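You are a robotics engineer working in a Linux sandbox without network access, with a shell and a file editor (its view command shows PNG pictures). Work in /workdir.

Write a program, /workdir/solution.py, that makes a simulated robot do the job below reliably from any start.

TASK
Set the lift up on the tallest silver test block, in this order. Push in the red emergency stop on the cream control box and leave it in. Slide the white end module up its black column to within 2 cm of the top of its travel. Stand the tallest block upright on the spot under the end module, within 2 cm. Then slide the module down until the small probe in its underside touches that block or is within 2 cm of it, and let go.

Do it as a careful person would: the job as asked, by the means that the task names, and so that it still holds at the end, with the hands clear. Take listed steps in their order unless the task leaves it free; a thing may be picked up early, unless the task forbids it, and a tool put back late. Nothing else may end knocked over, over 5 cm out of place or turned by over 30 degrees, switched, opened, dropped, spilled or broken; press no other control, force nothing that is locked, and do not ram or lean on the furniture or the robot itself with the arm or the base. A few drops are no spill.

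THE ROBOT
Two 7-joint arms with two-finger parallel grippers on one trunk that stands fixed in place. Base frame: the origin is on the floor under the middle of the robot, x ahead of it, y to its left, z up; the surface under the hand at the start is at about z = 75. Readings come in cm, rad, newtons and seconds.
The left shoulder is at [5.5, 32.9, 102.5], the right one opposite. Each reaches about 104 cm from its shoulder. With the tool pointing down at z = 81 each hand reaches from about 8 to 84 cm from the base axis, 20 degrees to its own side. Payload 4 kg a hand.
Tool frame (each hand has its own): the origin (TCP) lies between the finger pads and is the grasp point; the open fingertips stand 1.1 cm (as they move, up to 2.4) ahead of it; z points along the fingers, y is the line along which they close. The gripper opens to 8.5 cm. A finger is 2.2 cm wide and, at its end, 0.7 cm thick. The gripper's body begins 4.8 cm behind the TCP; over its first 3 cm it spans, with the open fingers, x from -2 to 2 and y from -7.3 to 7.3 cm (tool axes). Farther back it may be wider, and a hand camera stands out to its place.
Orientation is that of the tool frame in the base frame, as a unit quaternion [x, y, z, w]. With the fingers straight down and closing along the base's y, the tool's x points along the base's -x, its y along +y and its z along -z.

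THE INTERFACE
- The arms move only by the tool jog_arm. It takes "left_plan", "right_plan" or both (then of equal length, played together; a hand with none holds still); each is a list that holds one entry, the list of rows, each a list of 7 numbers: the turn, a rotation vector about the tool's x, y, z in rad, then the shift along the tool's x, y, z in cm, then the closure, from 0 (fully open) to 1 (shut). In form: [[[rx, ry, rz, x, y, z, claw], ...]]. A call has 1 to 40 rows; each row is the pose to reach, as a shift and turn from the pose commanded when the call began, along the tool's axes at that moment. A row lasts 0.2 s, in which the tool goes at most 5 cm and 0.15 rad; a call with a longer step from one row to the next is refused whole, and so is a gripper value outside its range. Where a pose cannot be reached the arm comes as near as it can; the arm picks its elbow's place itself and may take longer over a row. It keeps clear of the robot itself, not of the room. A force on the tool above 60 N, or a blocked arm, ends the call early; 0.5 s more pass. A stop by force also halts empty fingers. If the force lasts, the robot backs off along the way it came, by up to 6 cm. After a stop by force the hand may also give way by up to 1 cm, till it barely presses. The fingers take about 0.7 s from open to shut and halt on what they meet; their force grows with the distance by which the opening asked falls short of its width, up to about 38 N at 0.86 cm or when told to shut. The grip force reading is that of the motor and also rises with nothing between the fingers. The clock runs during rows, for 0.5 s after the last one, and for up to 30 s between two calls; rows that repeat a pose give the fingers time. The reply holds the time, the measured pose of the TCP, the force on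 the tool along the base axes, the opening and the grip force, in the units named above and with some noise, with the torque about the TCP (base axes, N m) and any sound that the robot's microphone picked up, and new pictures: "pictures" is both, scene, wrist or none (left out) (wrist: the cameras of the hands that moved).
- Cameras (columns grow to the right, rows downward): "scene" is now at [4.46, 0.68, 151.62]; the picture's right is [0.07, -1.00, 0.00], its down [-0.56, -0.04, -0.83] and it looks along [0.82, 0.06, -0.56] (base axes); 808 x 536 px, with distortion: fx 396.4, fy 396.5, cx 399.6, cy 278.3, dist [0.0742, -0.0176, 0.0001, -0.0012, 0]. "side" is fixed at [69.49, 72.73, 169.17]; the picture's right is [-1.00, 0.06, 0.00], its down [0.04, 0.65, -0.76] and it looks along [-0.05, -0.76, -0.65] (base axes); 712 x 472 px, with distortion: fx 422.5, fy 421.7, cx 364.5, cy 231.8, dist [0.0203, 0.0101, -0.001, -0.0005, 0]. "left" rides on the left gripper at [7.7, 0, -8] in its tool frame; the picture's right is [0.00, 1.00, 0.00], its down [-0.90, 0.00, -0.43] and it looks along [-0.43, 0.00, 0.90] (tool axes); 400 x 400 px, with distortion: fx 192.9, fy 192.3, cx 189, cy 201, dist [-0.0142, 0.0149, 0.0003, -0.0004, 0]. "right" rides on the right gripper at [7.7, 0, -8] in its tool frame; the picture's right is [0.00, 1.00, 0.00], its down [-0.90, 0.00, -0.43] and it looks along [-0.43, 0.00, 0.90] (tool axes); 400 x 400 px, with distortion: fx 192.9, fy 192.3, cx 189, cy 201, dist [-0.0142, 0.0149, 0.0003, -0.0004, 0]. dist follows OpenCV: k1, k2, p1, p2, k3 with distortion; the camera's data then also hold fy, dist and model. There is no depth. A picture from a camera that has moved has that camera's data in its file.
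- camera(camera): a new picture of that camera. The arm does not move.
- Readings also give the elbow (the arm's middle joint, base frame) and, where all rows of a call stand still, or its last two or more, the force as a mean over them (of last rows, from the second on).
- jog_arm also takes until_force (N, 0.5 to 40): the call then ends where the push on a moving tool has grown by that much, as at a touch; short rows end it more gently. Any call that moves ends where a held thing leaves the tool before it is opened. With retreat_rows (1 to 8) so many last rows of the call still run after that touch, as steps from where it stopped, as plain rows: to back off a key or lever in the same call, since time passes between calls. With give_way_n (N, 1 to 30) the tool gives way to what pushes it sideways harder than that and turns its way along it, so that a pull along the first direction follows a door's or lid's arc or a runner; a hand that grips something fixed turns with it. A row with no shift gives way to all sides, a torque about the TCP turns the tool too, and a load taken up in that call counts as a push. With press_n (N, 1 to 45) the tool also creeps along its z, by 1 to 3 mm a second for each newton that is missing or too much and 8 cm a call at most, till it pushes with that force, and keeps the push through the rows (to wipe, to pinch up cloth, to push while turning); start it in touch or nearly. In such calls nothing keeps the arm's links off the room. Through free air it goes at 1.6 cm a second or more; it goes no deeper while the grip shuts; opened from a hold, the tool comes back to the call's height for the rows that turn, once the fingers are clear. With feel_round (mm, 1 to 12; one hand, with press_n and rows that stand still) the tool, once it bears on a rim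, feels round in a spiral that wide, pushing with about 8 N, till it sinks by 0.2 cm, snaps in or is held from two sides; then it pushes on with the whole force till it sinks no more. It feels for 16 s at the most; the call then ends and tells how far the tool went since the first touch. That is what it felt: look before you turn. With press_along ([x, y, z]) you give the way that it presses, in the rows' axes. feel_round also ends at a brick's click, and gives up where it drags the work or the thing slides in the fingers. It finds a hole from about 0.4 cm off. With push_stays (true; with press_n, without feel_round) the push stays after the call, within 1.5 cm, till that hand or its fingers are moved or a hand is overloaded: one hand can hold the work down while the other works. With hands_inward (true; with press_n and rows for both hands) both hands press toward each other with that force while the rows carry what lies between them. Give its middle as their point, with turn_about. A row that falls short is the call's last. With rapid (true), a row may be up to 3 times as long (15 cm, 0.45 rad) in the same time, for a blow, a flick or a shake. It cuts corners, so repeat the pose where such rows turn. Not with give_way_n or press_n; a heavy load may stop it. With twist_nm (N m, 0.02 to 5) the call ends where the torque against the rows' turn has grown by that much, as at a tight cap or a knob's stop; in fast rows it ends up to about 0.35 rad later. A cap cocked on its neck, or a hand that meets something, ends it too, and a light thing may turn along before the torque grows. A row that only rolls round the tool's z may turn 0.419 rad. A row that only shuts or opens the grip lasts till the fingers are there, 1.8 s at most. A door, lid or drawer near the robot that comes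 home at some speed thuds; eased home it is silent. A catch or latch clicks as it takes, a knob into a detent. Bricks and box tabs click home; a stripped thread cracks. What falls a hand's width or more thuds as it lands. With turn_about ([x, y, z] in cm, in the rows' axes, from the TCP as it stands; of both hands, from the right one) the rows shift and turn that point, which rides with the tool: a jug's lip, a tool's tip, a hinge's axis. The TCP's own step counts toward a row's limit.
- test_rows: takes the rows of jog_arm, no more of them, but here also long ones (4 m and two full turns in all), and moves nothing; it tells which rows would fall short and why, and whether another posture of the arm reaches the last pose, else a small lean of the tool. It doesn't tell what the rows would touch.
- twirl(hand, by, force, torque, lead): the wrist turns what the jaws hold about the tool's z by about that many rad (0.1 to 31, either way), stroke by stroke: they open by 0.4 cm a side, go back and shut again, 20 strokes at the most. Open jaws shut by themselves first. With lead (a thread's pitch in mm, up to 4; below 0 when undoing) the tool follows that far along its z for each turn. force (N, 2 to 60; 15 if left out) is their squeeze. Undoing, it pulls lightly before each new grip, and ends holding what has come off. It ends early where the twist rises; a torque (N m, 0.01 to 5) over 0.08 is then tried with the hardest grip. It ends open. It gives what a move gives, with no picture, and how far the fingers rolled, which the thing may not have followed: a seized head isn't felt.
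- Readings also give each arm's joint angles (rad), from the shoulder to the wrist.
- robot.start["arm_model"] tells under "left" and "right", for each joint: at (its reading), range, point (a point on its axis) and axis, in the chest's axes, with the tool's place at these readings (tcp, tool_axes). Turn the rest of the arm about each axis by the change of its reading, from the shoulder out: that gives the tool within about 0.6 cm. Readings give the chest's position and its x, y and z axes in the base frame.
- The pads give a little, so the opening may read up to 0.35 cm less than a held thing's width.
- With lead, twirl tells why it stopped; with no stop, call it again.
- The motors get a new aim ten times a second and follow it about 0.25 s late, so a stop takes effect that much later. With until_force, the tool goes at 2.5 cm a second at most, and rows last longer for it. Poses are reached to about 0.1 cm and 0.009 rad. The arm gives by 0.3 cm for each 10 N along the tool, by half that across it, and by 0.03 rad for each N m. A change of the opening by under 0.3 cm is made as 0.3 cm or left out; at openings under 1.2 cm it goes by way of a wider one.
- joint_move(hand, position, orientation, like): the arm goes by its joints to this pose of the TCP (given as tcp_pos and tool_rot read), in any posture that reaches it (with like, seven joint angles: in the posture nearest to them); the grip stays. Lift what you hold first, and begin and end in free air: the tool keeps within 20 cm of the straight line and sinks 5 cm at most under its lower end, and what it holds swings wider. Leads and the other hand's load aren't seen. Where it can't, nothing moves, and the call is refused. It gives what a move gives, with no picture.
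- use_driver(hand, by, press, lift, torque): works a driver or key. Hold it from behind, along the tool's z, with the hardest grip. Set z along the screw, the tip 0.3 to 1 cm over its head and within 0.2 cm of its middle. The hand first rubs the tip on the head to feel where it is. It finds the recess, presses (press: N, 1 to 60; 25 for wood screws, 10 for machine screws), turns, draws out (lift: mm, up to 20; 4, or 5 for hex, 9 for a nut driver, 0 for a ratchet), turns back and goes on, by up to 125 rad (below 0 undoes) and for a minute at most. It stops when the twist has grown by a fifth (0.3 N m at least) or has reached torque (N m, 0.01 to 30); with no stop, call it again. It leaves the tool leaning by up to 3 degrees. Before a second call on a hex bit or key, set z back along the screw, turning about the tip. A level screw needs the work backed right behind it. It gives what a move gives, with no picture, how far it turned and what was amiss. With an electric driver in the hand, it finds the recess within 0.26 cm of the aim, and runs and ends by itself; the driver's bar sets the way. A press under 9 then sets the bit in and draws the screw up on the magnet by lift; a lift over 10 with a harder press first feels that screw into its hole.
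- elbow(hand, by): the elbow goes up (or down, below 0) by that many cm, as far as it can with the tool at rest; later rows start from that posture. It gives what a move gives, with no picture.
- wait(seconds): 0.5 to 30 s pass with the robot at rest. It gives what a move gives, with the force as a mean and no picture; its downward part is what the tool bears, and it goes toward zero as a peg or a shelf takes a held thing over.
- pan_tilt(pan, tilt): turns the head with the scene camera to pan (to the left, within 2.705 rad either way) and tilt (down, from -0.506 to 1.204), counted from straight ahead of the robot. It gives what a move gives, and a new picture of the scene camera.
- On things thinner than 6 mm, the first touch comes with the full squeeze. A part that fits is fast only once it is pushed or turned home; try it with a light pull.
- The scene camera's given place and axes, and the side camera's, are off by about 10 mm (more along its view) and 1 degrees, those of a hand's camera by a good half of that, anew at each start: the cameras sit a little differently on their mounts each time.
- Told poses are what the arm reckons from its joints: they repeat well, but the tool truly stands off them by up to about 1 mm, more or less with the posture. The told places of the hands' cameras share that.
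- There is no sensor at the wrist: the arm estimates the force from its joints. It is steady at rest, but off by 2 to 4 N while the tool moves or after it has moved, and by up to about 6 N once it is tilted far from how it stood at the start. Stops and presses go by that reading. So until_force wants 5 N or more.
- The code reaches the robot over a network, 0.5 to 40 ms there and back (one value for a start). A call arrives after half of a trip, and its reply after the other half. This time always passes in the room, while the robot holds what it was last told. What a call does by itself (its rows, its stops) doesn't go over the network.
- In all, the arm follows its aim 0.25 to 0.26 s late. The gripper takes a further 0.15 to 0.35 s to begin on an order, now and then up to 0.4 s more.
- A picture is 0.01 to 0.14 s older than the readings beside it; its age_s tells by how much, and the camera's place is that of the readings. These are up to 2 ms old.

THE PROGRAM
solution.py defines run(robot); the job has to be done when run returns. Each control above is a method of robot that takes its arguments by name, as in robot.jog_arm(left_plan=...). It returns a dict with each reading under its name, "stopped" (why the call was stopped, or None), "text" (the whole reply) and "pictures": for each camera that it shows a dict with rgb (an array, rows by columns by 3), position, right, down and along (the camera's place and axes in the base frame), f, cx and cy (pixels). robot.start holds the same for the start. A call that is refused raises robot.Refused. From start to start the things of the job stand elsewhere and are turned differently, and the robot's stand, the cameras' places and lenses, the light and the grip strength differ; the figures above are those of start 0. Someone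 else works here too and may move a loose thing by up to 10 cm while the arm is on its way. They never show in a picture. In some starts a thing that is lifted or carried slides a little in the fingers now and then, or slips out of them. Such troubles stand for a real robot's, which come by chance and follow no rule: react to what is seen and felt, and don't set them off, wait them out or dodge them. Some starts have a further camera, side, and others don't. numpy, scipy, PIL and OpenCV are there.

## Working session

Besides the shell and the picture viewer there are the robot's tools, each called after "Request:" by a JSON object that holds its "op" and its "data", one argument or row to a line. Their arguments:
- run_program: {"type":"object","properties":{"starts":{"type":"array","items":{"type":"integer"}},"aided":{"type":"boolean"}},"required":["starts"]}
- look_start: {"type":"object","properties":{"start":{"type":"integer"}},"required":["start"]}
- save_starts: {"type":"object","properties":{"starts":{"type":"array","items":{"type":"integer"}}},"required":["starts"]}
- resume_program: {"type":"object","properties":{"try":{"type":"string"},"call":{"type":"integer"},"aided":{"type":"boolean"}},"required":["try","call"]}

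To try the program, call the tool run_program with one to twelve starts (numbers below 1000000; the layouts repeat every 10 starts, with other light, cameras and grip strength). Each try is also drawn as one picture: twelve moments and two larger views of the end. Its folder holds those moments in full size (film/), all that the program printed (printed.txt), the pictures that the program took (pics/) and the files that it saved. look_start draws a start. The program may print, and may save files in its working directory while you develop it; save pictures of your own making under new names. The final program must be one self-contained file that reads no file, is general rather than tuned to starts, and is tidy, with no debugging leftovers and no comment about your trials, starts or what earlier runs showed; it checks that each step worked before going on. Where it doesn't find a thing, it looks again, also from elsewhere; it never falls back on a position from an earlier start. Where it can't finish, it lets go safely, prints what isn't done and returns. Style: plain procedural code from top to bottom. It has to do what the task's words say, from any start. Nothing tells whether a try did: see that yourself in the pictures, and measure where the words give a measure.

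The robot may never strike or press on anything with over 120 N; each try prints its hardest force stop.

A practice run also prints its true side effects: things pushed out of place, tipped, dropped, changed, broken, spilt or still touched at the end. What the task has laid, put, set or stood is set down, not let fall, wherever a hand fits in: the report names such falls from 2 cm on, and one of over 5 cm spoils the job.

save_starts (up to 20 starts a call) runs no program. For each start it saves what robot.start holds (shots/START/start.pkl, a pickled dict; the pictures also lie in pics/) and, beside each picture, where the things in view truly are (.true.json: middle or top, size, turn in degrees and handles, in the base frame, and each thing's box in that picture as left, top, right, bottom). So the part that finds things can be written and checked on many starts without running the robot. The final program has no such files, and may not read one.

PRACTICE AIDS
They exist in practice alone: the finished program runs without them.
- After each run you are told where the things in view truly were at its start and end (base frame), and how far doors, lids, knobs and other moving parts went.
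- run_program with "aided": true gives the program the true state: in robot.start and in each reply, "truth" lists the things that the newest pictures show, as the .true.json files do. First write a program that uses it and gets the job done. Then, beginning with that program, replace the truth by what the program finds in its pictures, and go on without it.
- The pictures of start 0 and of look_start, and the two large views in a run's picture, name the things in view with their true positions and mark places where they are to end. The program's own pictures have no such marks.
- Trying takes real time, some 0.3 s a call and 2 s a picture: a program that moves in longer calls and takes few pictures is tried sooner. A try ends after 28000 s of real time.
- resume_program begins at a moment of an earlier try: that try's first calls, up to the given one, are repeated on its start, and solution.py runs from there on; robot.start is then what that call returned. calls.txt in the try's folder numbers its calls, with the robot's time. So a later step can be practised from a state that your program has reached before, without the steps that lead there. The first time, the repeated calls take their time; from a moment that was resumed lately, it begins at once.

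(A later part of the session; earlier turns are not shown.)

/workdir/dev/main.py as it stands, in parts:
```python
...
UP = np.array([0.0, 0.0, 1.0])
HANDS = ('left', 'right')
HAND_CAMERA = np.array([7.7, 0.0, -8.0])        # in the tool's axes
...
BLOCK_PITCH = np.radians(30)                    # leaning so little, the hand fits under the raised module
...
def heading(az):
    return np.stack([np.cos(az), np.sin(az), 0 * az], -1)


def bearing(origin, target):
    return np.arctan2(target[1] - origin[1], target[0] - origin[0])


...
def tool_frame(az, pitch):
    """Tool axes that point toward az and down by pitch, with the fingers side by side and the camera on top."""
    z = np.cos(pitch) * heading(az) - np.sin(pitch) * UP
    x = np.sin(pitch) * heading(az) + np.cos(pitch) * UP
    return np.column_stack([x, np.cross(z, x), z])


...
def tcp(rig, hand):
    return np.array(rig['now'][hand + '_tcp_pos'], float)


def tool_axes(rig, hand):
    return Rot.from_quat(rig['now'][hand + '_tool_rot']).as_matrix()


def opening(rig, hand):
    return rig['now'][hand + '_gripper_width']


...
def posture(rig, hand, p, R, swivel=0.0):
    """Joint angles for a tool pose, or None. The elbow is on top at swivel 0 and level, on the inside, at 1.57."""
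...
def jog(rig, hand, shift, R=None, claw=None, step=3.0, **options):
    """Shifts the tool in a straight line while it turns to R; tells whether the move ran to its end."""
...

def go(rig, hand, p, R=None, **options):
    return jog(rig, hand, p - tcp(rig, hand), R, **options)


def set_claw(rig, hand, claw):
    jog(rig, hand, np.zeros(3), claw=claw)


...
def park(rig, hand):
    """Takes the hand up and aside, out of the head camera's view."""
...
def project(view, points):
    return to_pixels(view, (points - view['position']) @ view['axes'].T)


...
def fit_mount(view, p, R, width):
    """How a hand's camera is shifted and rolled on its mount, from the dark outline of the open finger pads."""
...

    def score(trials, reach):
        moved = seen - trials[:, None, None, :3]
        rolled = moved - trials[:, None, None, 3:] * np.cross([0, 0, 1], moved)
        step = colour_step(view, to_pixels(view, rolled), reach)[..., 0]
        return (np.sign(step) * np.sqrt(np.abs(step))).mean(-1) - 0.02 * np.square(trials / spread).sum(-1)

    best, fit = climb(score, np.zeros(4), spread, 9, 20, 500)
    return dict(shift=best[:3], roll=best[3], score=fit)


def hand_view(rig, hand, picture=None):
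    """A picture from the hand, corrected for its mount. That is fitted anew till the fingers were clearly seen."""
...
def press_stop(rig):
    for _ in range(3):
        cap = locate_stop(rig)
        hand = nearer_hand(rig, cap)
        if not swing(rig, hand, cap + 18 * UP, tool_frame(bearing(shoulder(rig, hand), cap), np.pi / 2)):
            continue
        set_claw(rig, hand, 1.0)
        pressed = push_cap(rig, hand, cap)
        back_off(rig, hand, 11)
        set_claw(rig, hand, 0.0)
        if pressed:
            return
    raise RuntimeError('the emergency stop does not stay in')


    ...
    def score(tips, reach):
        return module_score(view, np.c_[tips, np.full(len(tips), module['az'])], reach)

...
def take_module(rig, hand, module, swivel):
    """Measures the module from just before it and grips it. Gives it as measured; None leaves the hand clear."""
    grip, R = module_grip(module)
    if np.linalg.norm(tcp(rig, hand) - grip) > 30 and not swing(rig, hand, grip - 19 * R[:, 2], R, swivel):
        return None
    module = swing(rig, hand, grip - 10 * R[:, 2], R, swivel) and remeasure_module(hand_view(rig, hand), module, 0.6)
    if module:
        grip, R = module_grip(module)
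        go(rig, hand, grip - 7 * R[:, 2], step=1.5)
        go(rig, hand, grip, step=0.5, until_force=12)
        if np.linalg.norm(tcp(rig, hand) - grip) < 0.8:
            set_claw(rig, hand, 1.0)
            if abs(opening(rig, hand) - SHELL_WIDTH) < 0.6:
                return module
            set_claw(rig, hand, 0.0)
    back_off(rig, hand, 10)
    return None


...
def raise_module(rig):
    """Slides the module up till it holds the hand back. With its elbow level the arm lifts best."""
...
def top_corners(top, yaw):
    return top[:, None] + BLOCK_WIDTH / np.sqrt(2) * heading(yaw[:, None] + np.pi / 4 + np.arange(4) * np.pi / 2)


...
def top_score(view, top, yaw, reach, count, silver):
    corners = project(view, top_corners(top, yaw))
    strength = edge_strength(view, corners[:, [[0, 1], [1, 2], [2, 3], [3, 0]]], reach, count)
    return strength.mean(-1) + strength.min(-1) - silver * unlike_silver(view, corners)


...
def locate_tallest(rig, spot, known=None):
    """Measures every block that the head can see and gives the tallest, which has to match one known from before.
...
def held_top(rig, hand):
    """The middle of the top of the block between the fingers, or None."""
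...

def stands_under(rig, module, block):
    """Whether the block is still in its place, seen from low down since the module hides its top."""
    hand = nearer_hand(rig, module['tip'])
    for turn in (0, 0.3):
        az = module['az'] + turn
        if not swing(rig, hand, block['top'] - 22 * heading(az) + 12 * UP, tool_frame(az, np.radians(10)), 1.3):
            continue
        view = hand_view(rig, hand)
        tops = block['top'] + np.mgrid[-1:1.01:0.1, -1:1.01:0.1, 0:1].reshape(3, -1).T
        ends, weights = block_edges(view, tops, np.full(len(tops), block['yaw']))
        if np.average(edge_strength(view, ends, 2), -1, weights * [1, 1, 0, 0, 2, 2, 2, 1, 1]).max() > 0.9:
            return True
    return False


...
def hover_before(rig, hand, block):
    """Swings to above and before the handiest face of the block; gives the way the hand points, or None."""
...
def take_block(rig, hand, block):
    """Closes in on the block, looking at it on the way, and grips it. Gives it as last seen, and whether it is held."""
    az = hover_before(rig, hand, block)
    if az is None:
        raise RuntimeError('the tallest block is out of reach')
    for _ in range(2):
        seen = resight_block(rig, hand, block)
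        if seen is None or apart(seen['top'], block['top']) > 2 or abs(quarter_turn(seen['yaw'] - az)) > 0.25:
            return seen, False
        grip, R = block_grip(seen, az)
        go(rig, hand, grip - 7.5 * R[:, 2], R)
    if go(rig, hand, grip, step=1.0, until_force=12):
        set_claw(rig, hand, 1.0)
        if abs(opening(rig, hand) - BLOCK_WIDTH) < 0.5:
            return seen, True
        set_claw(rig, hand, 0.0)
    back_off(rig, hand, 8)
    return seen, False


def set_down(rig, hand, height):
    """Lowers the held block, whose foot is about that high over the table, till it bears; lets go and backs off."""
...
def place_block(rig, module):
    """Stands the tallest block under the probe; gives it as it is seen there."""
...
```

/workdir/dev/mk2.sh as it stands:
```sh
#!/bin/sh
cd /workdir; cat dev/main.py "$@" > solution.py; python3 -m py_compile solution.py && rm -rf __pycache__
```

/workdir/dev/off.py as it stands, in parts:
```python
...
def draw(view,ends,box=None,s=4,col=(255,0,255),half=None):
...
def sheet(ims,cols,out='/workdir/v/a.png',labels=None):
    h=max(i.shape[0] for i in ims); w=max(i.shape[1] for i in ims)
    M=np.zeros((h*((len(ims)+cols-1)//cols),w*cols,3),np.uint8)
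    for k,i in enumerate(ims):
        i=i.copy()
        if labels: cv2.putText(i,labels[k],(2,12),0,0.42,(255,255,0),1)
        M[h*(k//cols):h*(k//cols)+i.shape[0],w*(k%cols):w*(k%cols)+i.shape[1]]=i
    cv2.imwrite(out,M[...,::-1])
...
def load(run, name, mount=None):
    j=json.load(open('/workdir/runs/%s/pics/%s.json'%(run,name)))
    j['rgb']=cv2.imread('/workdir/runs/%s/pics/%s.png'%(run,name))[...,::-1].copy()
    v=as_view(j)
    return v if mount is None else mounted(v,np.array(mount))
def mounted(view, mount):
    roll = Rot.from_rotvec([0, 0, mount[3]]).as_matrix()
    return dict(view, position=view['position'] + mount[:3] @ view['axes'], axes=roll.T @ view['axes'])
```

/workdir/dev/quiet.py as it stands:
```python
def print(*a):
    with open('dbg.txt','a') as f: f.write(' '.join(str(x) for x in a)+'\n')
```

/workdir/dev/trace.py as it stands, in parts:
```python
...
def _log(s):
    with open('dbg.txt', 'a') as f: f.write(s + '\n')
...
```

Request:
{"op": "run_program", "data": {
  "starts": [28,32,39]
}}

```text
start 28: the program ran to its end; ended at 194 s after 88 calls; force stops 0; side effects: none; picture: runs/012_start28/film.png
truly, at the start (base frame, cm): emergency stop middle [70.1, 20.3, 81.5], slid to 0.0 (shut 0.0, open 0.7); end module middle [111.2, -18.1, 95.1], slid to 2.0 (shut 0.0, open 28.0); tall test block middle [51.2, 0.8, 80.5], turned 95.0 degrees; spot under the end module top [94.8, -16.5, 75.0], turned -90.0 degrees; network plug middle [33.4, -45.8, 76.2], turned -174.0 degrees; short test block middle [55.0, 40.0, 78.7], turned -93.0 degrees; power switch middle [64.2, 31.8, 79.8], turned to 20.0 degrees (shut 0.0, open 20.0); down button middle [63.8, 27.3, 79.8], slid to -0.0 (shut 0.0, open 0.3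); middle test block middle [63.0, 41.5, 79.5], turned -88.0 degrees; probe button middle [64.1, 24.0, 79.8], slid to -0.0 (shut 0.0, open 0.3); speed dial middle [64.2, 19.7, 80.4], turned to 70.0 degrees (shut 0.0, open 70.0); up button middle [66.6, 27.6, 79.8], slid to -0.0 (shut 0.0, open 0.3)
truly, at the end (base frame, cm): emergency stop middle [70.1, 20.3, 80.8], slid to 0.7 (shut 0.0, open 0.7); end module middle [111.2, -18.1, 98.2], slid to 5.1 (shut 0.0, open 28.0); tall test block middle [94.9, -16.2, 80.5], turned 100.0 degrees; spot under the end module top [94.8, -16.5, 75.0], turned -90.0 degrees; short test block middle [55.0, 40.0, 78.7], turned -93.0 degrees; laptop lid middle [36.5, -65.9, 78.5], turned to -0.0 degrees (shut -1.0, open 135.0); network plug middle [33.4, -45.8, 76.2], turned -174.0 degrees; middle test block middle [63.0, 41.5, 79.5], turned -88.0 degrees; laptop middle [36.9, -65.8, 76.8], turned -84.0 degrees; power switch middle [64.2, 31.8, 79.8], turned to 20.0 degrees (shut 0.0, open 20.0)
truly, parts that move: emergency stop slides from 0 (shut) to 7 (open) mm: 0 at the start, 0 to 7 on the way, 7 at the end; end module slides from 0 (shut) to 280 (open) mm: 20 at the start, 20 to 280 on the way, 51 at the end; power switch turns from 0 (shut) to 20 (open) degrees: 20 at the start, 20 to 20 on the way, 20 at the end; down button slides from 0 (shut) to 3 (open) mm: -0 at the start, -0 to -0 on the way, -0 at the end; probe button slides from 0 (shut) to 3 (open) mm: -0 at the start, -0 to -0 on the way, -0 at the end; speed dial turns from 0 (shut) to 70 (open) degrees: 70 at the start, 70 to 70 on the way, 70 at the end; up button slides from 0 (shut) to 3 (open) mm: -0 at the start, -0 to -0 on the way, -0 at the end; laptop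 lid turns from -1 (shut) to 135 (open) degrees: -0 at the start, -0 to -0 on the way, -0 at the end
Done: the block stands 0.3 cm off the spot, and the probe is 0.6 cm over it.

start 32: the program ran to its end; ended at 195 s after 88 calls; force stops 0; side effects: none; picture: runs/012_start32/film.png
truly, at the start (base frame, cm): emergency stop middle [70.1, 25.3, 81.5], slid to 0.0 (shut 0.0, open 0.7); end module middle [111.2, -13.1, 95.1], slid to 2.0 (shut 0.0, open 28.0); tall test block middle [52.2, 5.2, 80.5], turned -3.0 degrees; spot under the end module top [94.8, -11.5, 75.0], turned -90.0 degrees; network plug tab middle [33.4, -40.9, 77.0], turned to -0.0 degrees (shut 0.0, open 14.0); network plug middle [33.4, -40.8, 76.2], turned -174.0 degrees; short test block middle [55.0, 45.0, 78.7], turned -93.0 degrees; down button middle [63.8, 32.3, 79.8], slid to -0.0 (shut 0.0, open 0.3); power switch middle [64.2, 36.8, 79.8], turned to 20.0 degrees (shut 0.0, open 20.0); probe button middle [64.1, 29.0, 79.8], slid to -0.0 (shut 0.0, open 0.3); speed dial middle [64.2, 24.7, 80.4], turned to 70.0 degrees (shut 0.0, open 70.0); laptop lid middle [36.5, -60.9, 78.5], turned to -0.0 degrees (shut -1.0, open 135.0); middle test block middle [63.0, 46.5, 79.5], turned -88.0 degrees; up button middle [66.6, 32.6, 79.8], slid to -0.0 (shut 0.0, open 0.3); cycle button middle [67.0, 29.3, 79.8], slid to -0.0 (shut 0.0, open 0.3); usb stick middle [51.4, 13.3, 75.4], turned -20.0 degrees
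truly, at the end (base frame, cm): emergency stop middle [70.1, 25.3, 80.8], slid to 0.7 (shut 0.0, open 0.7); end module middle [111.2, -13.1, 98.3], slid to 5.2 (shut 0.0, open 28.0); tall test block middle [95.1, -11.7, 80.5], turned 13.0 degrees; spot under the end module top [94.8, -11.5, 75.0], turned -90.0 degrees; short test block middle [55.0, 45.0, 78.7], turned -93.0 degrees; laptop lid middle [36.5, -60.9, 78.5], turned to -0.0 degrees (shut -1.0, open 135.0); middle test block middle [63.0, 46.5, 79.5], turned -88.0 degrees; laptop middle [36.9, -60.8, 76.8], turned -84.0 degrees; network plug middle [33.4, -40.8, 76.2], turned -174.0 degrees; power switch middle [64.2, 36.8, 79.8], turned to 20.0 degrees (shut 0.0, open 20.0); down button middle [63.8, 32.3, 79.8], slid to -0.0 (shut 0.0, open 0.3); up button middle [66.6, 32.6, 79.8], slid to -0.0 (shut 0.0, open 0.3)
truly, parts that move: emergency stop slides from 0 (shut) to 7 (open) mm: 0 at the start, 0 to 7 on the way, 7 at the end; end module slides from 0 (shut) to 280 (open) mm: 20 at the start, 20 to 280 on the way, 52 at the end; network plug tab turns from 0 (shut) to 14 (open) degrees: -0 at the start, -0 to -0 on the way, -0 at the end; down button slides from 0 (shut) to 3 (open) mm: -0 at the start, -0 to -0 on the way, -0 at the end; power switch turns from 0 (shut) to 20 (open) degrees: 20 at the start, 20 to 20 on the way, 20 at the end; probe button slides from 0 (shut) to 3 (open) mm: -0 at the start, -0 to -0 on the way, -0 at the end; speed dial turns from 0 (shut) to 70 (open) degrees: 70 at the start, 70 to 70 on the way, 70 at the end; laptop lid turns from -1 (shut) to 135 (open) degrees: -0 at the start, -0 to -0 on the way, -0 at the end
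Done: the block stands 0.2 cm off the spot, and the probe is 1.0 cm over it.

start 39: the program ran to its end; ended at 202 s after 87 calls; force stops 0; side effects: none; picture: runs/012_start39/film.png
truly, at the start (base frame, cm): emergency stop middle [70.1, 25.3, 81.5], slid to 0.0 (shut 0.0, open 0.7); end module middle [111.2, -13.1, 95.1], slid to 2.0 (shut 0.0, open 28.0); tall test block middle [62.5, -2.4, 80.5], turned 180.0 degrees; spot under the end module top [94.8, -11.5, 75.0], turned -90.0 degrees; network plug middle [33.4, -40.8, 76.2], turned -174.0 degrees; short test block middle [55.0, 45.0, 78.7], turned -93.0 degrees; down button middle [63.8, 32.3, 79.8], slid to -0.0 (shut 0.0, open 0.3); power switch middle [64.2, 36.8, 79.8], turned to 20.0 degrees (shut 0.0, open 20.0); probe button middle [64.1, 29.0, 79.8], slid to -0.0 (shut 0.0, open 0.3); speed dial middle [64.2, 24.7, 80.4], turned to 70.0 degrees (shut 0.0, open 70.0); laptop lid middle [36.5, -60.9, 78.5], turned to -0.0 degrees (shut -1.0, open 135.0); middle test block middle [63.0, 46.5, 79.5], turned -88.0 degrees; up button middle [66.6, 32.6, 79.8], slid to -0.0 (shut 0.0, open 0.3); cycle button middle [67.0, 29.3, 79.8], slid to -0.0 (shut 0.0, open 0.3); usb stick middle [51.4, 13.3, 75.4], turned -20.0 degrees
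truly, at the end (base frame, cm): emergency stop middle [70.1, 25.3, 80.8], slid to 0.7 (shut 0.0, open 0.7); end module middle [111.2, -13.1, 98.1], slid to 5.06 (shut 0.0, open 28.0); tall test block middle [94.8, -11.3, 80.5], turned -167.0 degrees; spot under the end module top [94.8, -11.5, 75.0], turned -90.0 degrees; short test block middle [55.0, 45.0, 78.7], turned -93.0 degrees; laptop lid middle [36.5, -60.9, 78.5], turned to -0.0 degrees (shut -1.0, open 135.0); middle test block middle [63.0, 46.5, 79.5], turned -88.0 degrees; laptop middle [36.9, -60.8, 76.8], turned -84.0 degrees; network plug middle [33.4, -40.8, 76.2], turned -174.0 degrees; power switch middle [64.2, 36.8, 79.8], turned to 20.0 degrees (shut 0.0, open 20.0); down button middle [63.8, 32.3, 79.8], slid to -0.0 (shut 0.0, open 0.3); up button middle [66.6, 32.6, 79.8], slid to -0.0 (shut 0.0, open 0.3)
truly, parts that move: emergency stop slides from 0 (shut) to 7 (open) mm: 0 at the start, 0 to 7 on the way, 7 at the end; end module slides from 0 (shut) to 280 (open) mm: 20 at the start, 20 to 280 on the way, 50.6 at the end; down button slides from 0 (shut) to 3 (open) mm: -0 at the start, -0 to -0 on the way, -0 at the end; power switch turns from 0 (shut) to 20 (open) degrees: 20 at the start, 20 to 20 on the way, 20 at the end; probe button slides from 0 (shut) to 3 (open) mm: -0 at the start, -0 to -0 on the way, -0 at the end; speed dial turns from 0 (shut) to 70 (open) degrees: 70 at the start, 70 to 70 on the way, 70 at the end; laptop lid turns from -1 (shut) to 135 (open) degrees: -0 at the start, -0 to -0 on the way, -0 at the end; up button slides from 0 (shut) to 3 (open) mm: -0 at the start, -0 to -0 on the way, -0 at the end
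Done: the block stands 0.2 cm off the spot, and the probe is 0.9 cm over it.
```

```bash
cd /workdir; for d in runs/01[012]_start*; do echo $d $(grep -m1 '^locate_tallest' $d/dbg.txt | sed 's/.*-> //') $(grep -c '^carry_block' $d/dbg.txt) $(grep '^held_top' -c $d/dbg.txt) $(grep 'held fit' $d/dbg.txt | sed 's/.*\] //; s/\]//' | sort -n | head -1) $(grep -c 'swing.*-> False' $d/dbg.txt); done
cat > dev/t20.py <<'EOF'
exec(open('/workdir/dev/off.py').read()); exec(open('/workdir/dev/main.py').read())
S=pickle.load(open('/workdir/shots/0/start.pkl','rb'))
rig=dict(now=S,arms=S['arm_model'])
swing=lambda rig,hand,p,R,swivel=0.0: posture(rig,hand,p,R,swivel) is not None
for x in (38,45,55,65,78):
    row=''
    for y in (25,15,5,-5,-15,-30):
        c=''
        for yaw in (0,22,45,67):
            az=hover_before(rig,'right',dict(top=np.array([x,y,86.]),yaw=np.radians(yaw)))
            c+='%4s'%('-' if az is None else '%d'%round(np.degrees(az)))
        row+=c+' |'
    print(x,row)
EOF
time python3 dev/t20.py
```

```text
runs/010_start20 {top=[66.7, -1.86, 86.23] yaw=-0.11 score=1.84} 1 3 2.31 1
runs/011_start21 {top=[63.61, -10.64, 86.15] yaw=-0.06 score=2.03} 1 4 3.25 0
runs/011_start22 {top=[52.24, 5.22, 86.12] yaw=-0.07 score=2.08} 1 5 3.22 0
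runs/011_start23 {top=[65.88, -12.18, 85.95] yaw=0.81 score=1.98} 1 3 2.81 0
runs/011_start24 {top=[51.45, -14.22, 85.99] yaw=1.02 score=2.00} 2 5 2.79 0
runs/011_start25 {top=[64.14, 8.34, 85.79] yaw=0.18 score=1.88} 1 4 2.92 0
runs/011_start26 {top=[64.92, -4.65, 86.45] yaw=0.94 score=2.10} 1 4 3.38 0
runs/011_start27 {top=[64.02, -5.31, 86.0] yaw=0.31 score=1.85} 1 4 2.76 1
runs/011_start28 {top=[50.96, 0.54, 87.7] yaw=0.07 score=1.94} 0 0 0
runs/011_start29 {top=[62.6, -2.49, 86.23] yaw=-0.00 score=1.97} 3 6 3.23 0
runs/012_start28 {top=[51.23, 0.95, 86.1] yaw=0.11 score=1.92} 1 5 3.02 0
runs/012_start32 {top=[52.65, 5.19, 85.86] yaw=-0.04 score=2.08} 1 5 3.25 0
runs/012_start39 {top=[62.54, -2.45, 85.66] yaw=-0.01 score=1.93} 1 4 2.84 0
38   90  22  45  67 |  90  22 135 -23 |  90 112 135 -23 |  90 112 -45 -23 |  90 112 -45 -23 |  90 -68   -  67 |
45   90  22  45  67 |  90  22 135  67 |   0 112 -45 -23 |  90 112 -45 -23 |  90 112 -45  67 |  90 -68 -45  67 |
55   90  22  45  67 |   0  22  45  67 |   0  22 -45  67 |   0 112 -45  67 |  90 -68 -45 -23 |  90 -68  45  67 |
65    0  22  45  67 |   0  22  45  67 |   0  22  45  67 |   0  22  45  67 |   0 -68  45 -23 |  90 -68  45 -23 |
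78    -  22  45  67 |   0  22  45  67 |   0  22  45  67 |   0  22  45 -23 |   0  22  45 -23 |   0  22  45 -23 |
real	0m31.318s
user	0m31.457s
sys	0m0.036s
```

```bash
cd /workdir; python3 - <<'EOF'
s=open('dev/main.py').read()
s=s.replace('''def go(rig, hand, p, R=None, **options):
    return jog(rig, hand, p - tcp(rig, hand), R, **options)
''','''def go(rig, hand, p, R=None, **options):
    """Moves the tool straight to a pose; tells whether it got there."""
    return jog(rig, hand, p - tcp(rig, hand), R, **options) and np.linalg.norm(tcp(rig, hand) - p) < 0.8
''')
old=s[s.index("        go(rig, hand, grip - 7 * R[:, 2], step=1.5)"):s.index("            set_claw(rig, hand, 1.0)\n            if abs(opening(rig, hand) - SHELL")]
s=s.replace(old,'''        if go(rig, hand, grip - 7 * R[:, 2], step=1.5) and go(rig, hand, grip, step=0.5, until_force=12):
''')
s=s.replace('''        go(rig, hand, grip - 7.5 * R[:, 2], R)
    if go(''','''        if not go(rig, hand, grip - 7.5 * R[:, 2], R):
            return seen, False
    if go(''')
open('dev/main.py','w').write(s)
EOF
cat > dev/tour.py <<'EOF'


def put_at(rig, block, x, y, yaw):
    hand = 'right'
    goal = dict(top=np.array([x, y, block['top'][2]]), yaw=np.radians(yaw))
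    global swing
    real = swing
    swing = lambda rig, hand, p, R, swivel=0.0: posture(rig, hand, p, R, swivel) is not None
    final = hover_before(rig, hand, goal)
    swing = real
    block, held = take_block(rig, hand, block)
    assert held
    jog(rig, hand, 1.6 * UP, step=0.5)
    for k in (3, 2, 1):
        az = bearing(np.zeros(2), rig['axes'][hand][:, 2])
        jog(rig, hand, (goal['top'] - tcp(rig, hand)) * [1, 1, 0] / k, tool_frame(az + (final - az) / k, BLOCK_PITCH), step=1.5)
    top = held_top(rig, hand)
    set_down(rig, hand, top[2] - block['top'][2])
    jog(rig, hand, 13 * UP)
    park(rig, hand)


def run(robot):
    rig = {'robot': robot, 'now': robot.start, 'arms': robot.start['arm_model'], 'claw': {}, 'axes': {}, 'mount': {}}
    for hand in HANDS:
        rig['claw'][hand] = 0.0
        rig['axes'][hand] = tool_axes(rig, hand)
        rig['mount'][hand] = dict(shift=np.zeros(3), roll=0.0, score=1.2)
        hand_view(rig, hand, robot.start['pictures'].get(hand))
    module = raise_module(rig)
    block = locate_tallest(rig, module['tip'])
    for case in CASES:
        _log('#### PUT %s' % (case,))
        put_at(rig, block, *case)
        _log('#### CASE %s' % (case,))
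        t = rig['now']['t']
        block = place_block(rig, module)
        print(case, np.round(block['top'], 1), round(rig['now']['t'] - t))
EOF
echo "CASES=[(52,-5,22),(52,-14,0),(45,5,22),(45,-15,45),(62,-15,22),(43,10,45),(75,12,0)]" > dev/cases.py; dev/mk2.sh dev/trace.py dev/tour.py dev/cases.py
```

```text
(no output)
```

Request:
{"op": "run_program", "data": {
  "starts": [20],
  "aided": true
}}

```text
start 20: the program ran to its end; ended at 745 s after 380 calls; force stops 0; side effects: none; picture: runs/013_start20/film.png
truly, at the start (base frame, cm): emergency stop middle [70.1, 30.3, 81.5], slid to 0.0 (shut 0.0, open 0.7); end module middle [111.2, -8.1, 95.1], slid to 2.0 (shut 0.0, open 28.0); tall test block middle [66.8, -2.1, 80.5], turned -7.0 degrees; spot under the end module top [94.8, -6.5, 75.0], turned -90.0 degrees; network plug tab middle [33.4, -35.9, 77.0], turned to -0.0 degrees (shut 0.0, open 14.0); network plug middle [33.4, -35.8, 76.2], turned -174.0 degrees; laptop lid middle [36.5, -55.9, 78.5], turned to -0.0 degrees (shut -1.0, open 135.0); short test block middle [55.0, 50.0, 78.7], turned -93.0 degrees; speed dial middle [64.2, 29.7, 80.4], turned to 70.0 degrees (shut 0.0, open 70.0); down button middle [63.8, 37.3, 79.8], slid to -0.0 (shut 0.0, open 0.3); probe button middle [64.1, 34.0, 79.8], slid to -0.0 (shut 0.0, open 0.3); laptop middle [36.9, -55.8, 76.8], turned -84.0 degrees; usb stick middle [51.4, 18.3, 75.4], turned -20.0 degrees; power switch middle [64.2, 41.8, 79.8], turned to 20.0 degrees (shut 0.0, open 20.0); up button middle [66.6, 37.6, 79.8], slid to -0.0 (shut 0.0, open 0.3); cycle button middle [67.0, 34.3, 79.8], slid to -0.0 (shut 0.0, open 0.3)
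truly, at the end (base frame, cm): emergency stop middle [70.1, 30.3, 81.5], slid to 0.0 (shut 0.0, open 0.7); end module middle [111.2, -8.1, 121.1], slid to 28.0 (shut 0.0, open 28.0); tall test block middle [94.9, -6.3, 80.5], turned 17.0 degrees; spot under the end module top [94.8, -6.5, 75.0], turned -90.0 degrees; short test block middle [55.0, 50.0, 78.7], turned -93.0 degrees; small screwdriver middle [103.0, -28.7, 75.7], turned -172.0 degrees; middle test block middle [63.0, 51.5, 79.5], turned -88.0 degrees; harness connector middle [97.3, -38.7, 75.4], turned -152.0 degrees; power switch middle [64.2, 41.8, 79.8], turned to 20.0 degrees (shut 0.0, open 20.0); down button middle [63.8, 37.3, 79.8], slid to -0.0 (shut 0.0, open 0.3); wiring harness middle [101.8, -39.6, 75.5]; up button middle [66.6, 37.6, 79.8], slid to -0.0 (shut 0.0, open 0.3); probe button middle [64.1, 34.0, 79.8], slid to -0.0 (shut 0.0, open 0.3); cycle button middle [67.0, 34.3, 79.8], slid to -0.0 (shut 0.0, open 0.3); speed dial middle [64.2, 29.7, 80.4], turned to 70.0 degrees (shut 0.0, open 70.0); plastic cover shell middle [105.4, 24.2, 77.3], turned -90.0 degrees
truly, parts that move: emergency stop slides from 0 (shut) to 7 (open) mm: 0 at the start, 0 to 0 on the way, 0 at the end; end module slides from 0 (shut) to 280 (open) mm: 20 at the start, 20 to 280 on the way, 280 at the end; network plug tab turns from 0 (shut) to 14 (open) degrees: -0 at the start, -0 to -0 on the way, -0 at the end; laptop lid turns from -1 (shut) to 135 (open) degrees: -0 at the start, -0 to -0 on the way, -0 at the end; speed dial turns from 0 (shut) to 70 (open) degrees: 70 at the start, 70 to 70 on the way, 70 at the end; down button slides from 0 (shut) to 3 (open) mm: -0 at the start, -0 to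 -0 on the way, -0 at the end; probe button slides from 0 (shut) to 3 (open) mm: -0 at the start, -0 to -0 on the way, -0 at the end; power switch turns from 0 (shut) to 20 (open) degrees: 20 at the start, 20 to 20 on the way, 20 at the end
(52, -5, 22) [94.6 -6.2 86.1] 56
(52, -14, 0) [94.8 -6.3 86. ] 55
(45, 5, 22) [94.7 -6.4 86.1] 59
(45, -15, 45) [94.9 -6.3 86.1] 56
(62, -15, 22) [94.8 -6.4 86. ] 52
(43, 10, 45) [94.7 -6.4 86. ] 56
(75, 12, 0) [95.  -6.4 86. ] 55
```

```bash
cd /workdir; awk '/#### CASE/{p=1} /#### PUT/{p=0} p' runs/013_start20/dbg.txt | grep '####\|held fit\|swing.*p30\|False\|^take_block' | sed 's/ F\[[^]]*\]//' | cut -c1-170 | awk '/held fit/{printf "%s ",$NF; next} {print}'; python3 dev/clear.py 013_start20
```

```text
#### CASE (52, -5, 22)
    swing( right [56.08, -16.03, 98.19] R(az111,p30) 0.40 ) -> True | t160.1 [56.07, -16.01, 98.2] w8.53 q[0.06, 0.91, 0.4, 1.21, 2.05, -1.86, -0.76]  
take_block( right {top=[51.85, -4.8, 85.99] yaw=0.36 score=1.68} ) -> [{top=[51.93, -4.66, 85.64] yaw=0.36 score=1.63} True]
2.61] 2.46] 2.58] 2.46] #### CASE (52, -14, 0)
    swing( right [51.8, -25.54, 98.22] R(az89,p30) 0.40 ) -> True | t251.2 [51.82, -25.58, 98.24] w8.48 q[-0.18, 0.69, 0.36, 1.66, 2.08, -1.62, -0.64]  
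take_block( right {top=[52.0, -13.54, 86.02] yaw=-0.02 score=1.79} ) -> [{top=[52.12, -13.44, 85.72] yaw=-0.01 score=2.27} True]
2.50] 2.25] 2.60] 2.49] #### CASE (45, 5, 22)
    swing( right [49.4, -5.87, 98.32] R(az112,p30) 0.40 ) -> True | t347.5 [49.44, -5.89, 98.31] w8.53 q[0.25, 0.76, 0.36, 1.5, 2.02, -1.66, -0.74]  
take_block( right {top=[44.97, 5.28, 86.12] yaw=0.38 score=1.84} ) -> [{top=[44.95, 5.17, 85.68] yaw=0.35 score=1.67} True]
2.61] 2.68] 2.24] 2.54] 2.48] #### CASE (45, -15, 45)
    swing( right [36.56, -6.45, 98.16] R(az-45,p30) 0.40 ) -> True | t444.1 [36.55, -6.44, 98.16] w8.48 q[1.6, 0.66, 0.43, 1.75, 0.69, 1.35, -2.33]  
take_block( right {top=[45.09, -14.89, 85.96] yaw=0.79 score=1.74} ) -> [{top=[45.2, -15.19, 85.97] yaw=0.79 score=1.86} True]
2.49] 2.58] 2.78] 2.54] 2.29] #### CASE (62, -15, 22)
    swing( right [57.72, -3.64, 98.03] R(az-69,p30) 0.40 ) -> True | t538.0 [57.73, -3.63, 98.05] w8.53 q[1.03, 1.14, 0.45, 0.67, 0.55, 1.8, -1.93]  
take_block( right {top=[62.02, -14.84, 85.83] yaw=0.37 score=1.67} ) -> [{top=[62.04, -15.22, 85.94] yaw=0.37 score=1.82} True]
2.67] 2.60] 2.47] 2.57] #### CASE (43, 10, 45)
    swing( right [51.06, 1.73, 98.33] R(az134,p30) 0.40 ) -> True | t631.8 [51.01, 1.78, 98.39] w8.53 q[0.31, 1.02, 0.2, 0.91, 2.13, -1.88, -0.94]  
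take_block( right {top=[42.72, 10.36, 86.13] yaw=0.77 score=1.84} ) -> [{top=[42.74, 10.18, 85.94] yaw=0.79 score=1.81} True]
2.85] 2.79] 2.52] 2.56] 2.27] #### CASE (75, 12, 0)
    swing( right [63.04, 12.66, 98.17] R(az-1,p30) 0.40 ) -> True | t721.5 [63.03, 12.7, 98.12] w8.53 q[1.22, 0.81, 0.42, 1.42, 1.1, 0.63, -1.87]  
take_block( right {top=[75.03, 12.43, 85.97] yaw=-0.02 score=1.77} ) -> [{top=[75.11, 12.01, 85.94] yaw=-0.01 score=1.93} True]
2.62] 2.53] 2.18] 013_start20 ['t28.5 right z87.6 k0.6 part11 at [ 75. -35.]', 't416.2 right z90.9 k0.3 part11 at [ 45. -22.]', 't478.7 right z90.9 k0.5 part11 at [80. -6.]']
```

View /workdir/runs/013_start20/film.png

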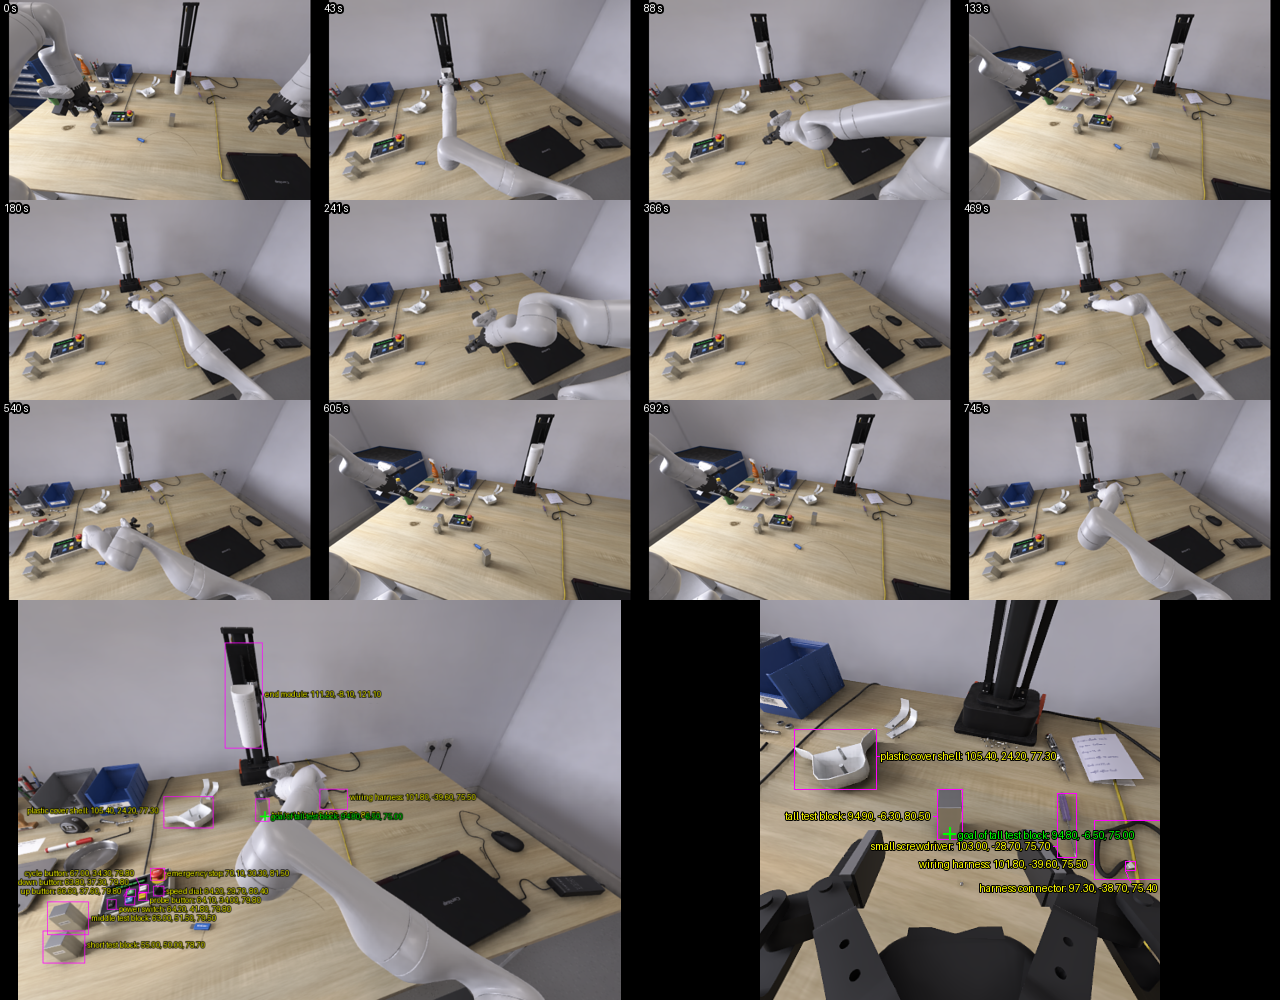

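```bash
cd /workdir; cat > dev/t21.py <<'EOF'
exec(open('/workdir/dev/off.py').read()); exec(open('/workdir/dev/main.py').read())
import glob,os
def pads(v):
    A=np.array([[0,1,0],[-0.9015,0,-0.4328],[-0.4328,0,0.9015]])
    R=v['axes'].T@A; p=v['position']-R@HAND_CAMERA
    return p,R
run='013_start20'
names=sorted(os.path.basename(f)[:-4] for f in glob.glob('/workdir/runs/%s/pics/*_right.png'%run))
v=load(run,names[0]); m=fit_mount(v,*pads(v),8.52); m=np.r_[m['shift'],m['roll']]
ims=[];lab=[]
_c=climb
def climb(*a,**k):
    global last; last=_c(*a,**k); return last
for n in names:
    v=load(run,n); p,R=pads(v)
    if not (82<p[2]<84.8 and v['lab'][300:330,150:165,0].mean()<30): continue
    v=mounted(v,m); hand_view=lambda rig,hand:v
    t=held_top(dict(now=dict(right_gripper_width=3.6,right_tcp_pos=p,right_tool_rot=Rot.from_matrix(R).as_quat())),'right')
    if t is None or last[1]<2.36 or last[1]>2.8:
        az=bearing(np.zeros(2),R[:,2]); ax=np.array([heading(az), heading(az + np.pi / 2), UP])
        c=project(v,top_corners((p+last[0][:3]@ax)[None],np.array([az+last[0][3]])))[0]
        ims.append(draw(v,c[[[0,1],[1,2],[2,3],[3,0]]],(90,130,290,330),s=1.25,col=(0,255,0))); lab.append('%s %s %.2f'%(n[:3],last[0].round(1),last[1]))
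sheet(ims[:10],5,labels=lab)
EOF
python3 dev/t21.py
```

```text
(no output)
```

View /workdir/v/a.png

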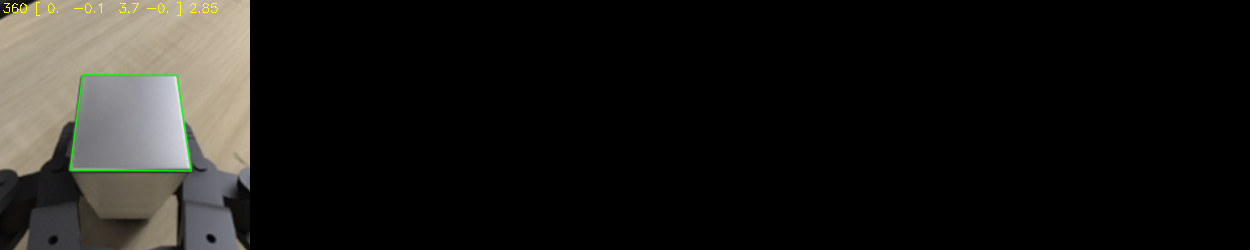

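```bash
cd /workdir; sed -i "s/if not (82<p\[2\]<84.8 and .*: continue/if not (82<p[2]<84.8): continue/; s/last\[1\]<2.36 or last\[1\]>2.8/last[1]<2.47/" dev/t21.py; python3 dev/t21.py
```

```text
(no output)
```

View /workdir/v/a.png

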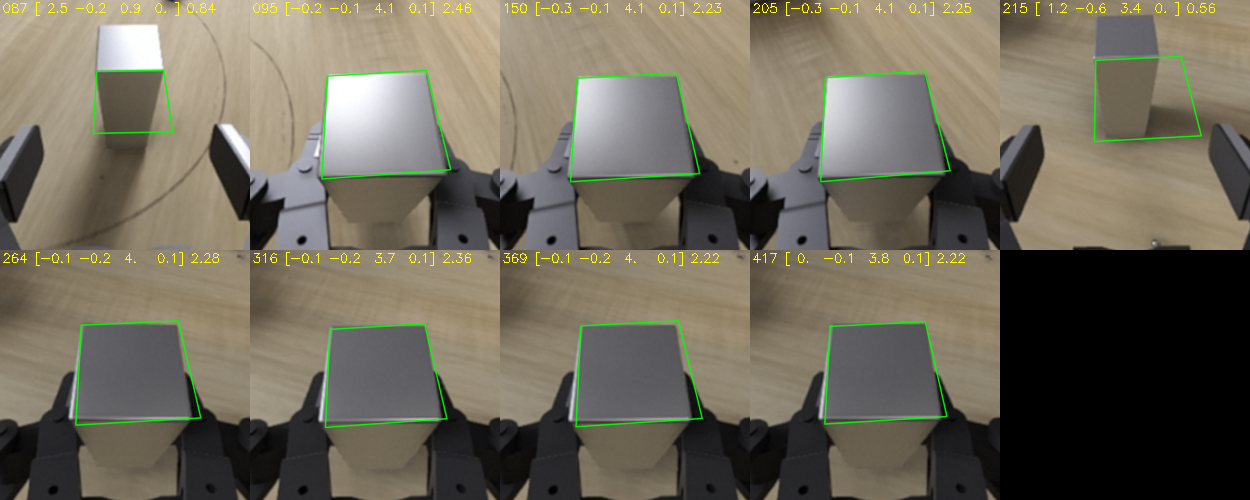

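```bash
cd /workdir; python3 - <<'EOF'
s=open('dev/main.py').read()
old=s[s.index("    def score(trials, reach):\n        return top_score(view, grip"):s.index("def stands_under(")]
new='''    def score(trials, reach):
        return top_score(view, grip + trials @ axes, np.full(len(trials), az), reach, 7, 0.4)

    grid = np.mgrid[-3:2.5:0.12, -0.3:0.31:0.15, 0:5:0.15].reshape(3, -1).T
    best, fit = climb(score, grid[score(grid, 5).argmax()], [0.1, 0.1, 0.15], 5, 8, 200)
    return grip + best @ axes if fit > 1.5 else None


'''
s=s.replace(old,new)
open('dev/main.py','w').write(s)
t=open('dev/t21.py').read().replace("az+last[0][3]","az").replace("sheet(ims[:10],5,labels=lab)","print(lab)").replace("last[1]<2.47","last[1]<2.4")
open('dev/t21.py','w').write(t)
EOF
python3 dev/t21.py
cat > dev/inject.py <<'EOF'


_nearer = nearer_hand
def nearer_hand(rig, point):
    return 'left' if point[0] > 85 else _nearer(rig, point)
_once = set()
_locate_stop = locate_stop
def locate_stop(rig):
    cap = _locate_stop(rig)
    if 'stop' not in _once:
        _once.add('stop'); return cap + [5, -7, 0]
    return cap
_locate_tallest = locate_tallest
def locate_tallest(rig, spot, known=None):
    block = _locate_tallest(rig, spot, known)
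    if 'block' not in _once:
        _once.add('block'); return dict(block, top=block['top'] + [7, 7, 0], yaw=block['yaw'] + 0.5)
    return block
_stands_under = stands_under
def stands_under(rig, module, block):
    r = _stands_under(rig, module, block)
    if 'under' not in _once:
        _once.add('under'); return False
    return r
EOF
dev/mk2.sh dev/trace.py dev/inject.py
```

```text
['087 [ 2.5 -0.2  0.8] 0.82', '095 [-0.2 -0.1  4. ] 2.27', '150 [-0.2 -0.1  3.9] 2.18', '203 [-0.1 -0.   3.8] 2.01', '205 [-0.2 -0.1  4. ] 2.27', '215 [ 0.9 -0.3  3.6] 0.42', '264 [-0.1 -0.2  4. ] 2.07', '316 [-0.1 -0.3  4. ] 2.01', '369 [-0.1 -0.2  4. ] 2.02', '417 [-0.  -0.2  4. ] 2.00']
```

Request:
{"op": "run_program", "data": {
  "starts": [25],
  "aided": true
}}

```text
start 25: the program ran to its end; ended at 157 s after 68 calls; force stops 0; side effects: none; picture: runs/014_start25/film.png
truly, at the start (base frame, cm): emergency stop middle [70.1, 30.3, 81.5], slid to 0.0 (shut 0.0, open 0.7); end module middle [111.2, -8.1, 95.1], slid to 2.0 (shut 0.0, open 28.0); tall test block middle [64.1, 8.5, 80.5], turned -170.0 degrees; spot under the end module top [94.8, -6.5, 75.0], turned -90.0 degrees; network plug middle [33.4, -35.8, 76.2], turned -174.0 degrees; laptop lid middle [36.5, -55.9, 78.5], turned to -0.0 degrees (shut -1.0, open 135.0); short test block middle [55.0, 50.0, 78.7], turned -93.0 degrees; speed dial middle [64.2, 29.7, 80.4], turned to 70.0 degrees (shut 0.0, open 70.0); down button middle [63.8, 37.3, 79.8], slid to -0.0 (shut 0.0, open 0.3); probe button middle [64.1, 34.0, 79.8], slid to -0.0 (shut 0.0, open 0.3); laptop middle [36.9, -55.8, 76.8], turned -84.0 degrees; usb stick middle [51.4, 18.3, 75.4], turned -20.0 degrees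; power switch middle [64.2, 41.8, 79.8], turned to 20.0 degrees (shut 0.0, open 20.0); up button middle [66.6, 37.6, 79.8], slid to -0.0 (shut 0.0, open 0.3); cycle button middle [67.0, 34.3, 79.8], slid to -0.0 (shut 0.0, open 0.3)
truly, at the end (base frame, cm): emergency stop middle [70.1, 30.3, 80.8], slid to 0.7 (shut 0.0, open 0.7); end module middle [111.2, -8.1, 98.4], slid to 5.32 (shut 0.0, open 28.0); tall test block middle [64.1, 8.5, 80.5], turned -170.0 degrees; spot under the end module top [94.8, -6.5, 75.0], turned -90.0 degrees; laptop lid middle [36.5, -55.9, 78.5], turned to -0.0 degrees (shut -1.0, open 135.0); short test block middle [55.0, 50.0, 78.7], turned -93.0 degrees; laptop middle [36.9, -55.8, 76.8], turned -84.0 degrees; middle test block middle [63.0, 51.5, 79.5], turned -88.0 degrees; power switch middle [64.2, 41.8, 79.8], turned to 20.0 degrees (shut 0.0, open 20.0); down button middle [63.8, 37.3, 79.8], slid to -0.0 (shut 0.0, open 0.3); network plug tab middle [33.4, -35.9, 77.0], turned to -0.0 degrees (shut 0.0, open 14.0); network plug middle [33.4, -35.8, 76.2], turned -174.0 degrees; up button middle [66.6, 37.6, 79.8], slid to -0.0 (shut 0.0, open 0.3); probe button middle [64.1, 34.0, 79.8], slid to -0.0 (shut 0.0, open 0.3); cycle button middle [67.0, 34.3, 79.8], slid to -0.0 (shut 0.0, open 0.3); speed dial middle [64.2, 29.7, 80.4], turned to 70.0 degrees (shut 0.0, open 70.0)
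truly, parts that move: emergency stop slides from 0 (shut) to 7 (open) mm: 0 at the start, 0 to 7 on the way, 7 at the end; end module slides from 0 (shut) to 280 (open) mm: 20 at the start, 20 to 53.2 on the way, 53.2 at the end; laptop lid turns from -1 (shut) to 135 (open) degrees: -0 at the start, -0 to -0 on the way, -0 at the end; speed dial turns from 0 (shut) to 70 (open) degrees: 70 at the start, 70 to 70 on the way, 70 at the end; down button slides from 0 (shut) to 3 (open) mm: -0 at the start, -0 to -0 on the way, -0 at the end; probe button slides from 0 (shut) to 3 (open) mm: -0 at the start, -0 to -0 on the way, -0 at the end; power switch turns from 0 (shut) to 20 (open) degrees: 20 at the start, 20 to 20 on the way, 20 at the end; up button slides from 0 (shut) to 3 (open) mm: -0 at the start, -0 to -0 on the way, -0 at the end
Not done: slide the module up, stand the block under it, slide the module down; the end module does not go to the top.
```

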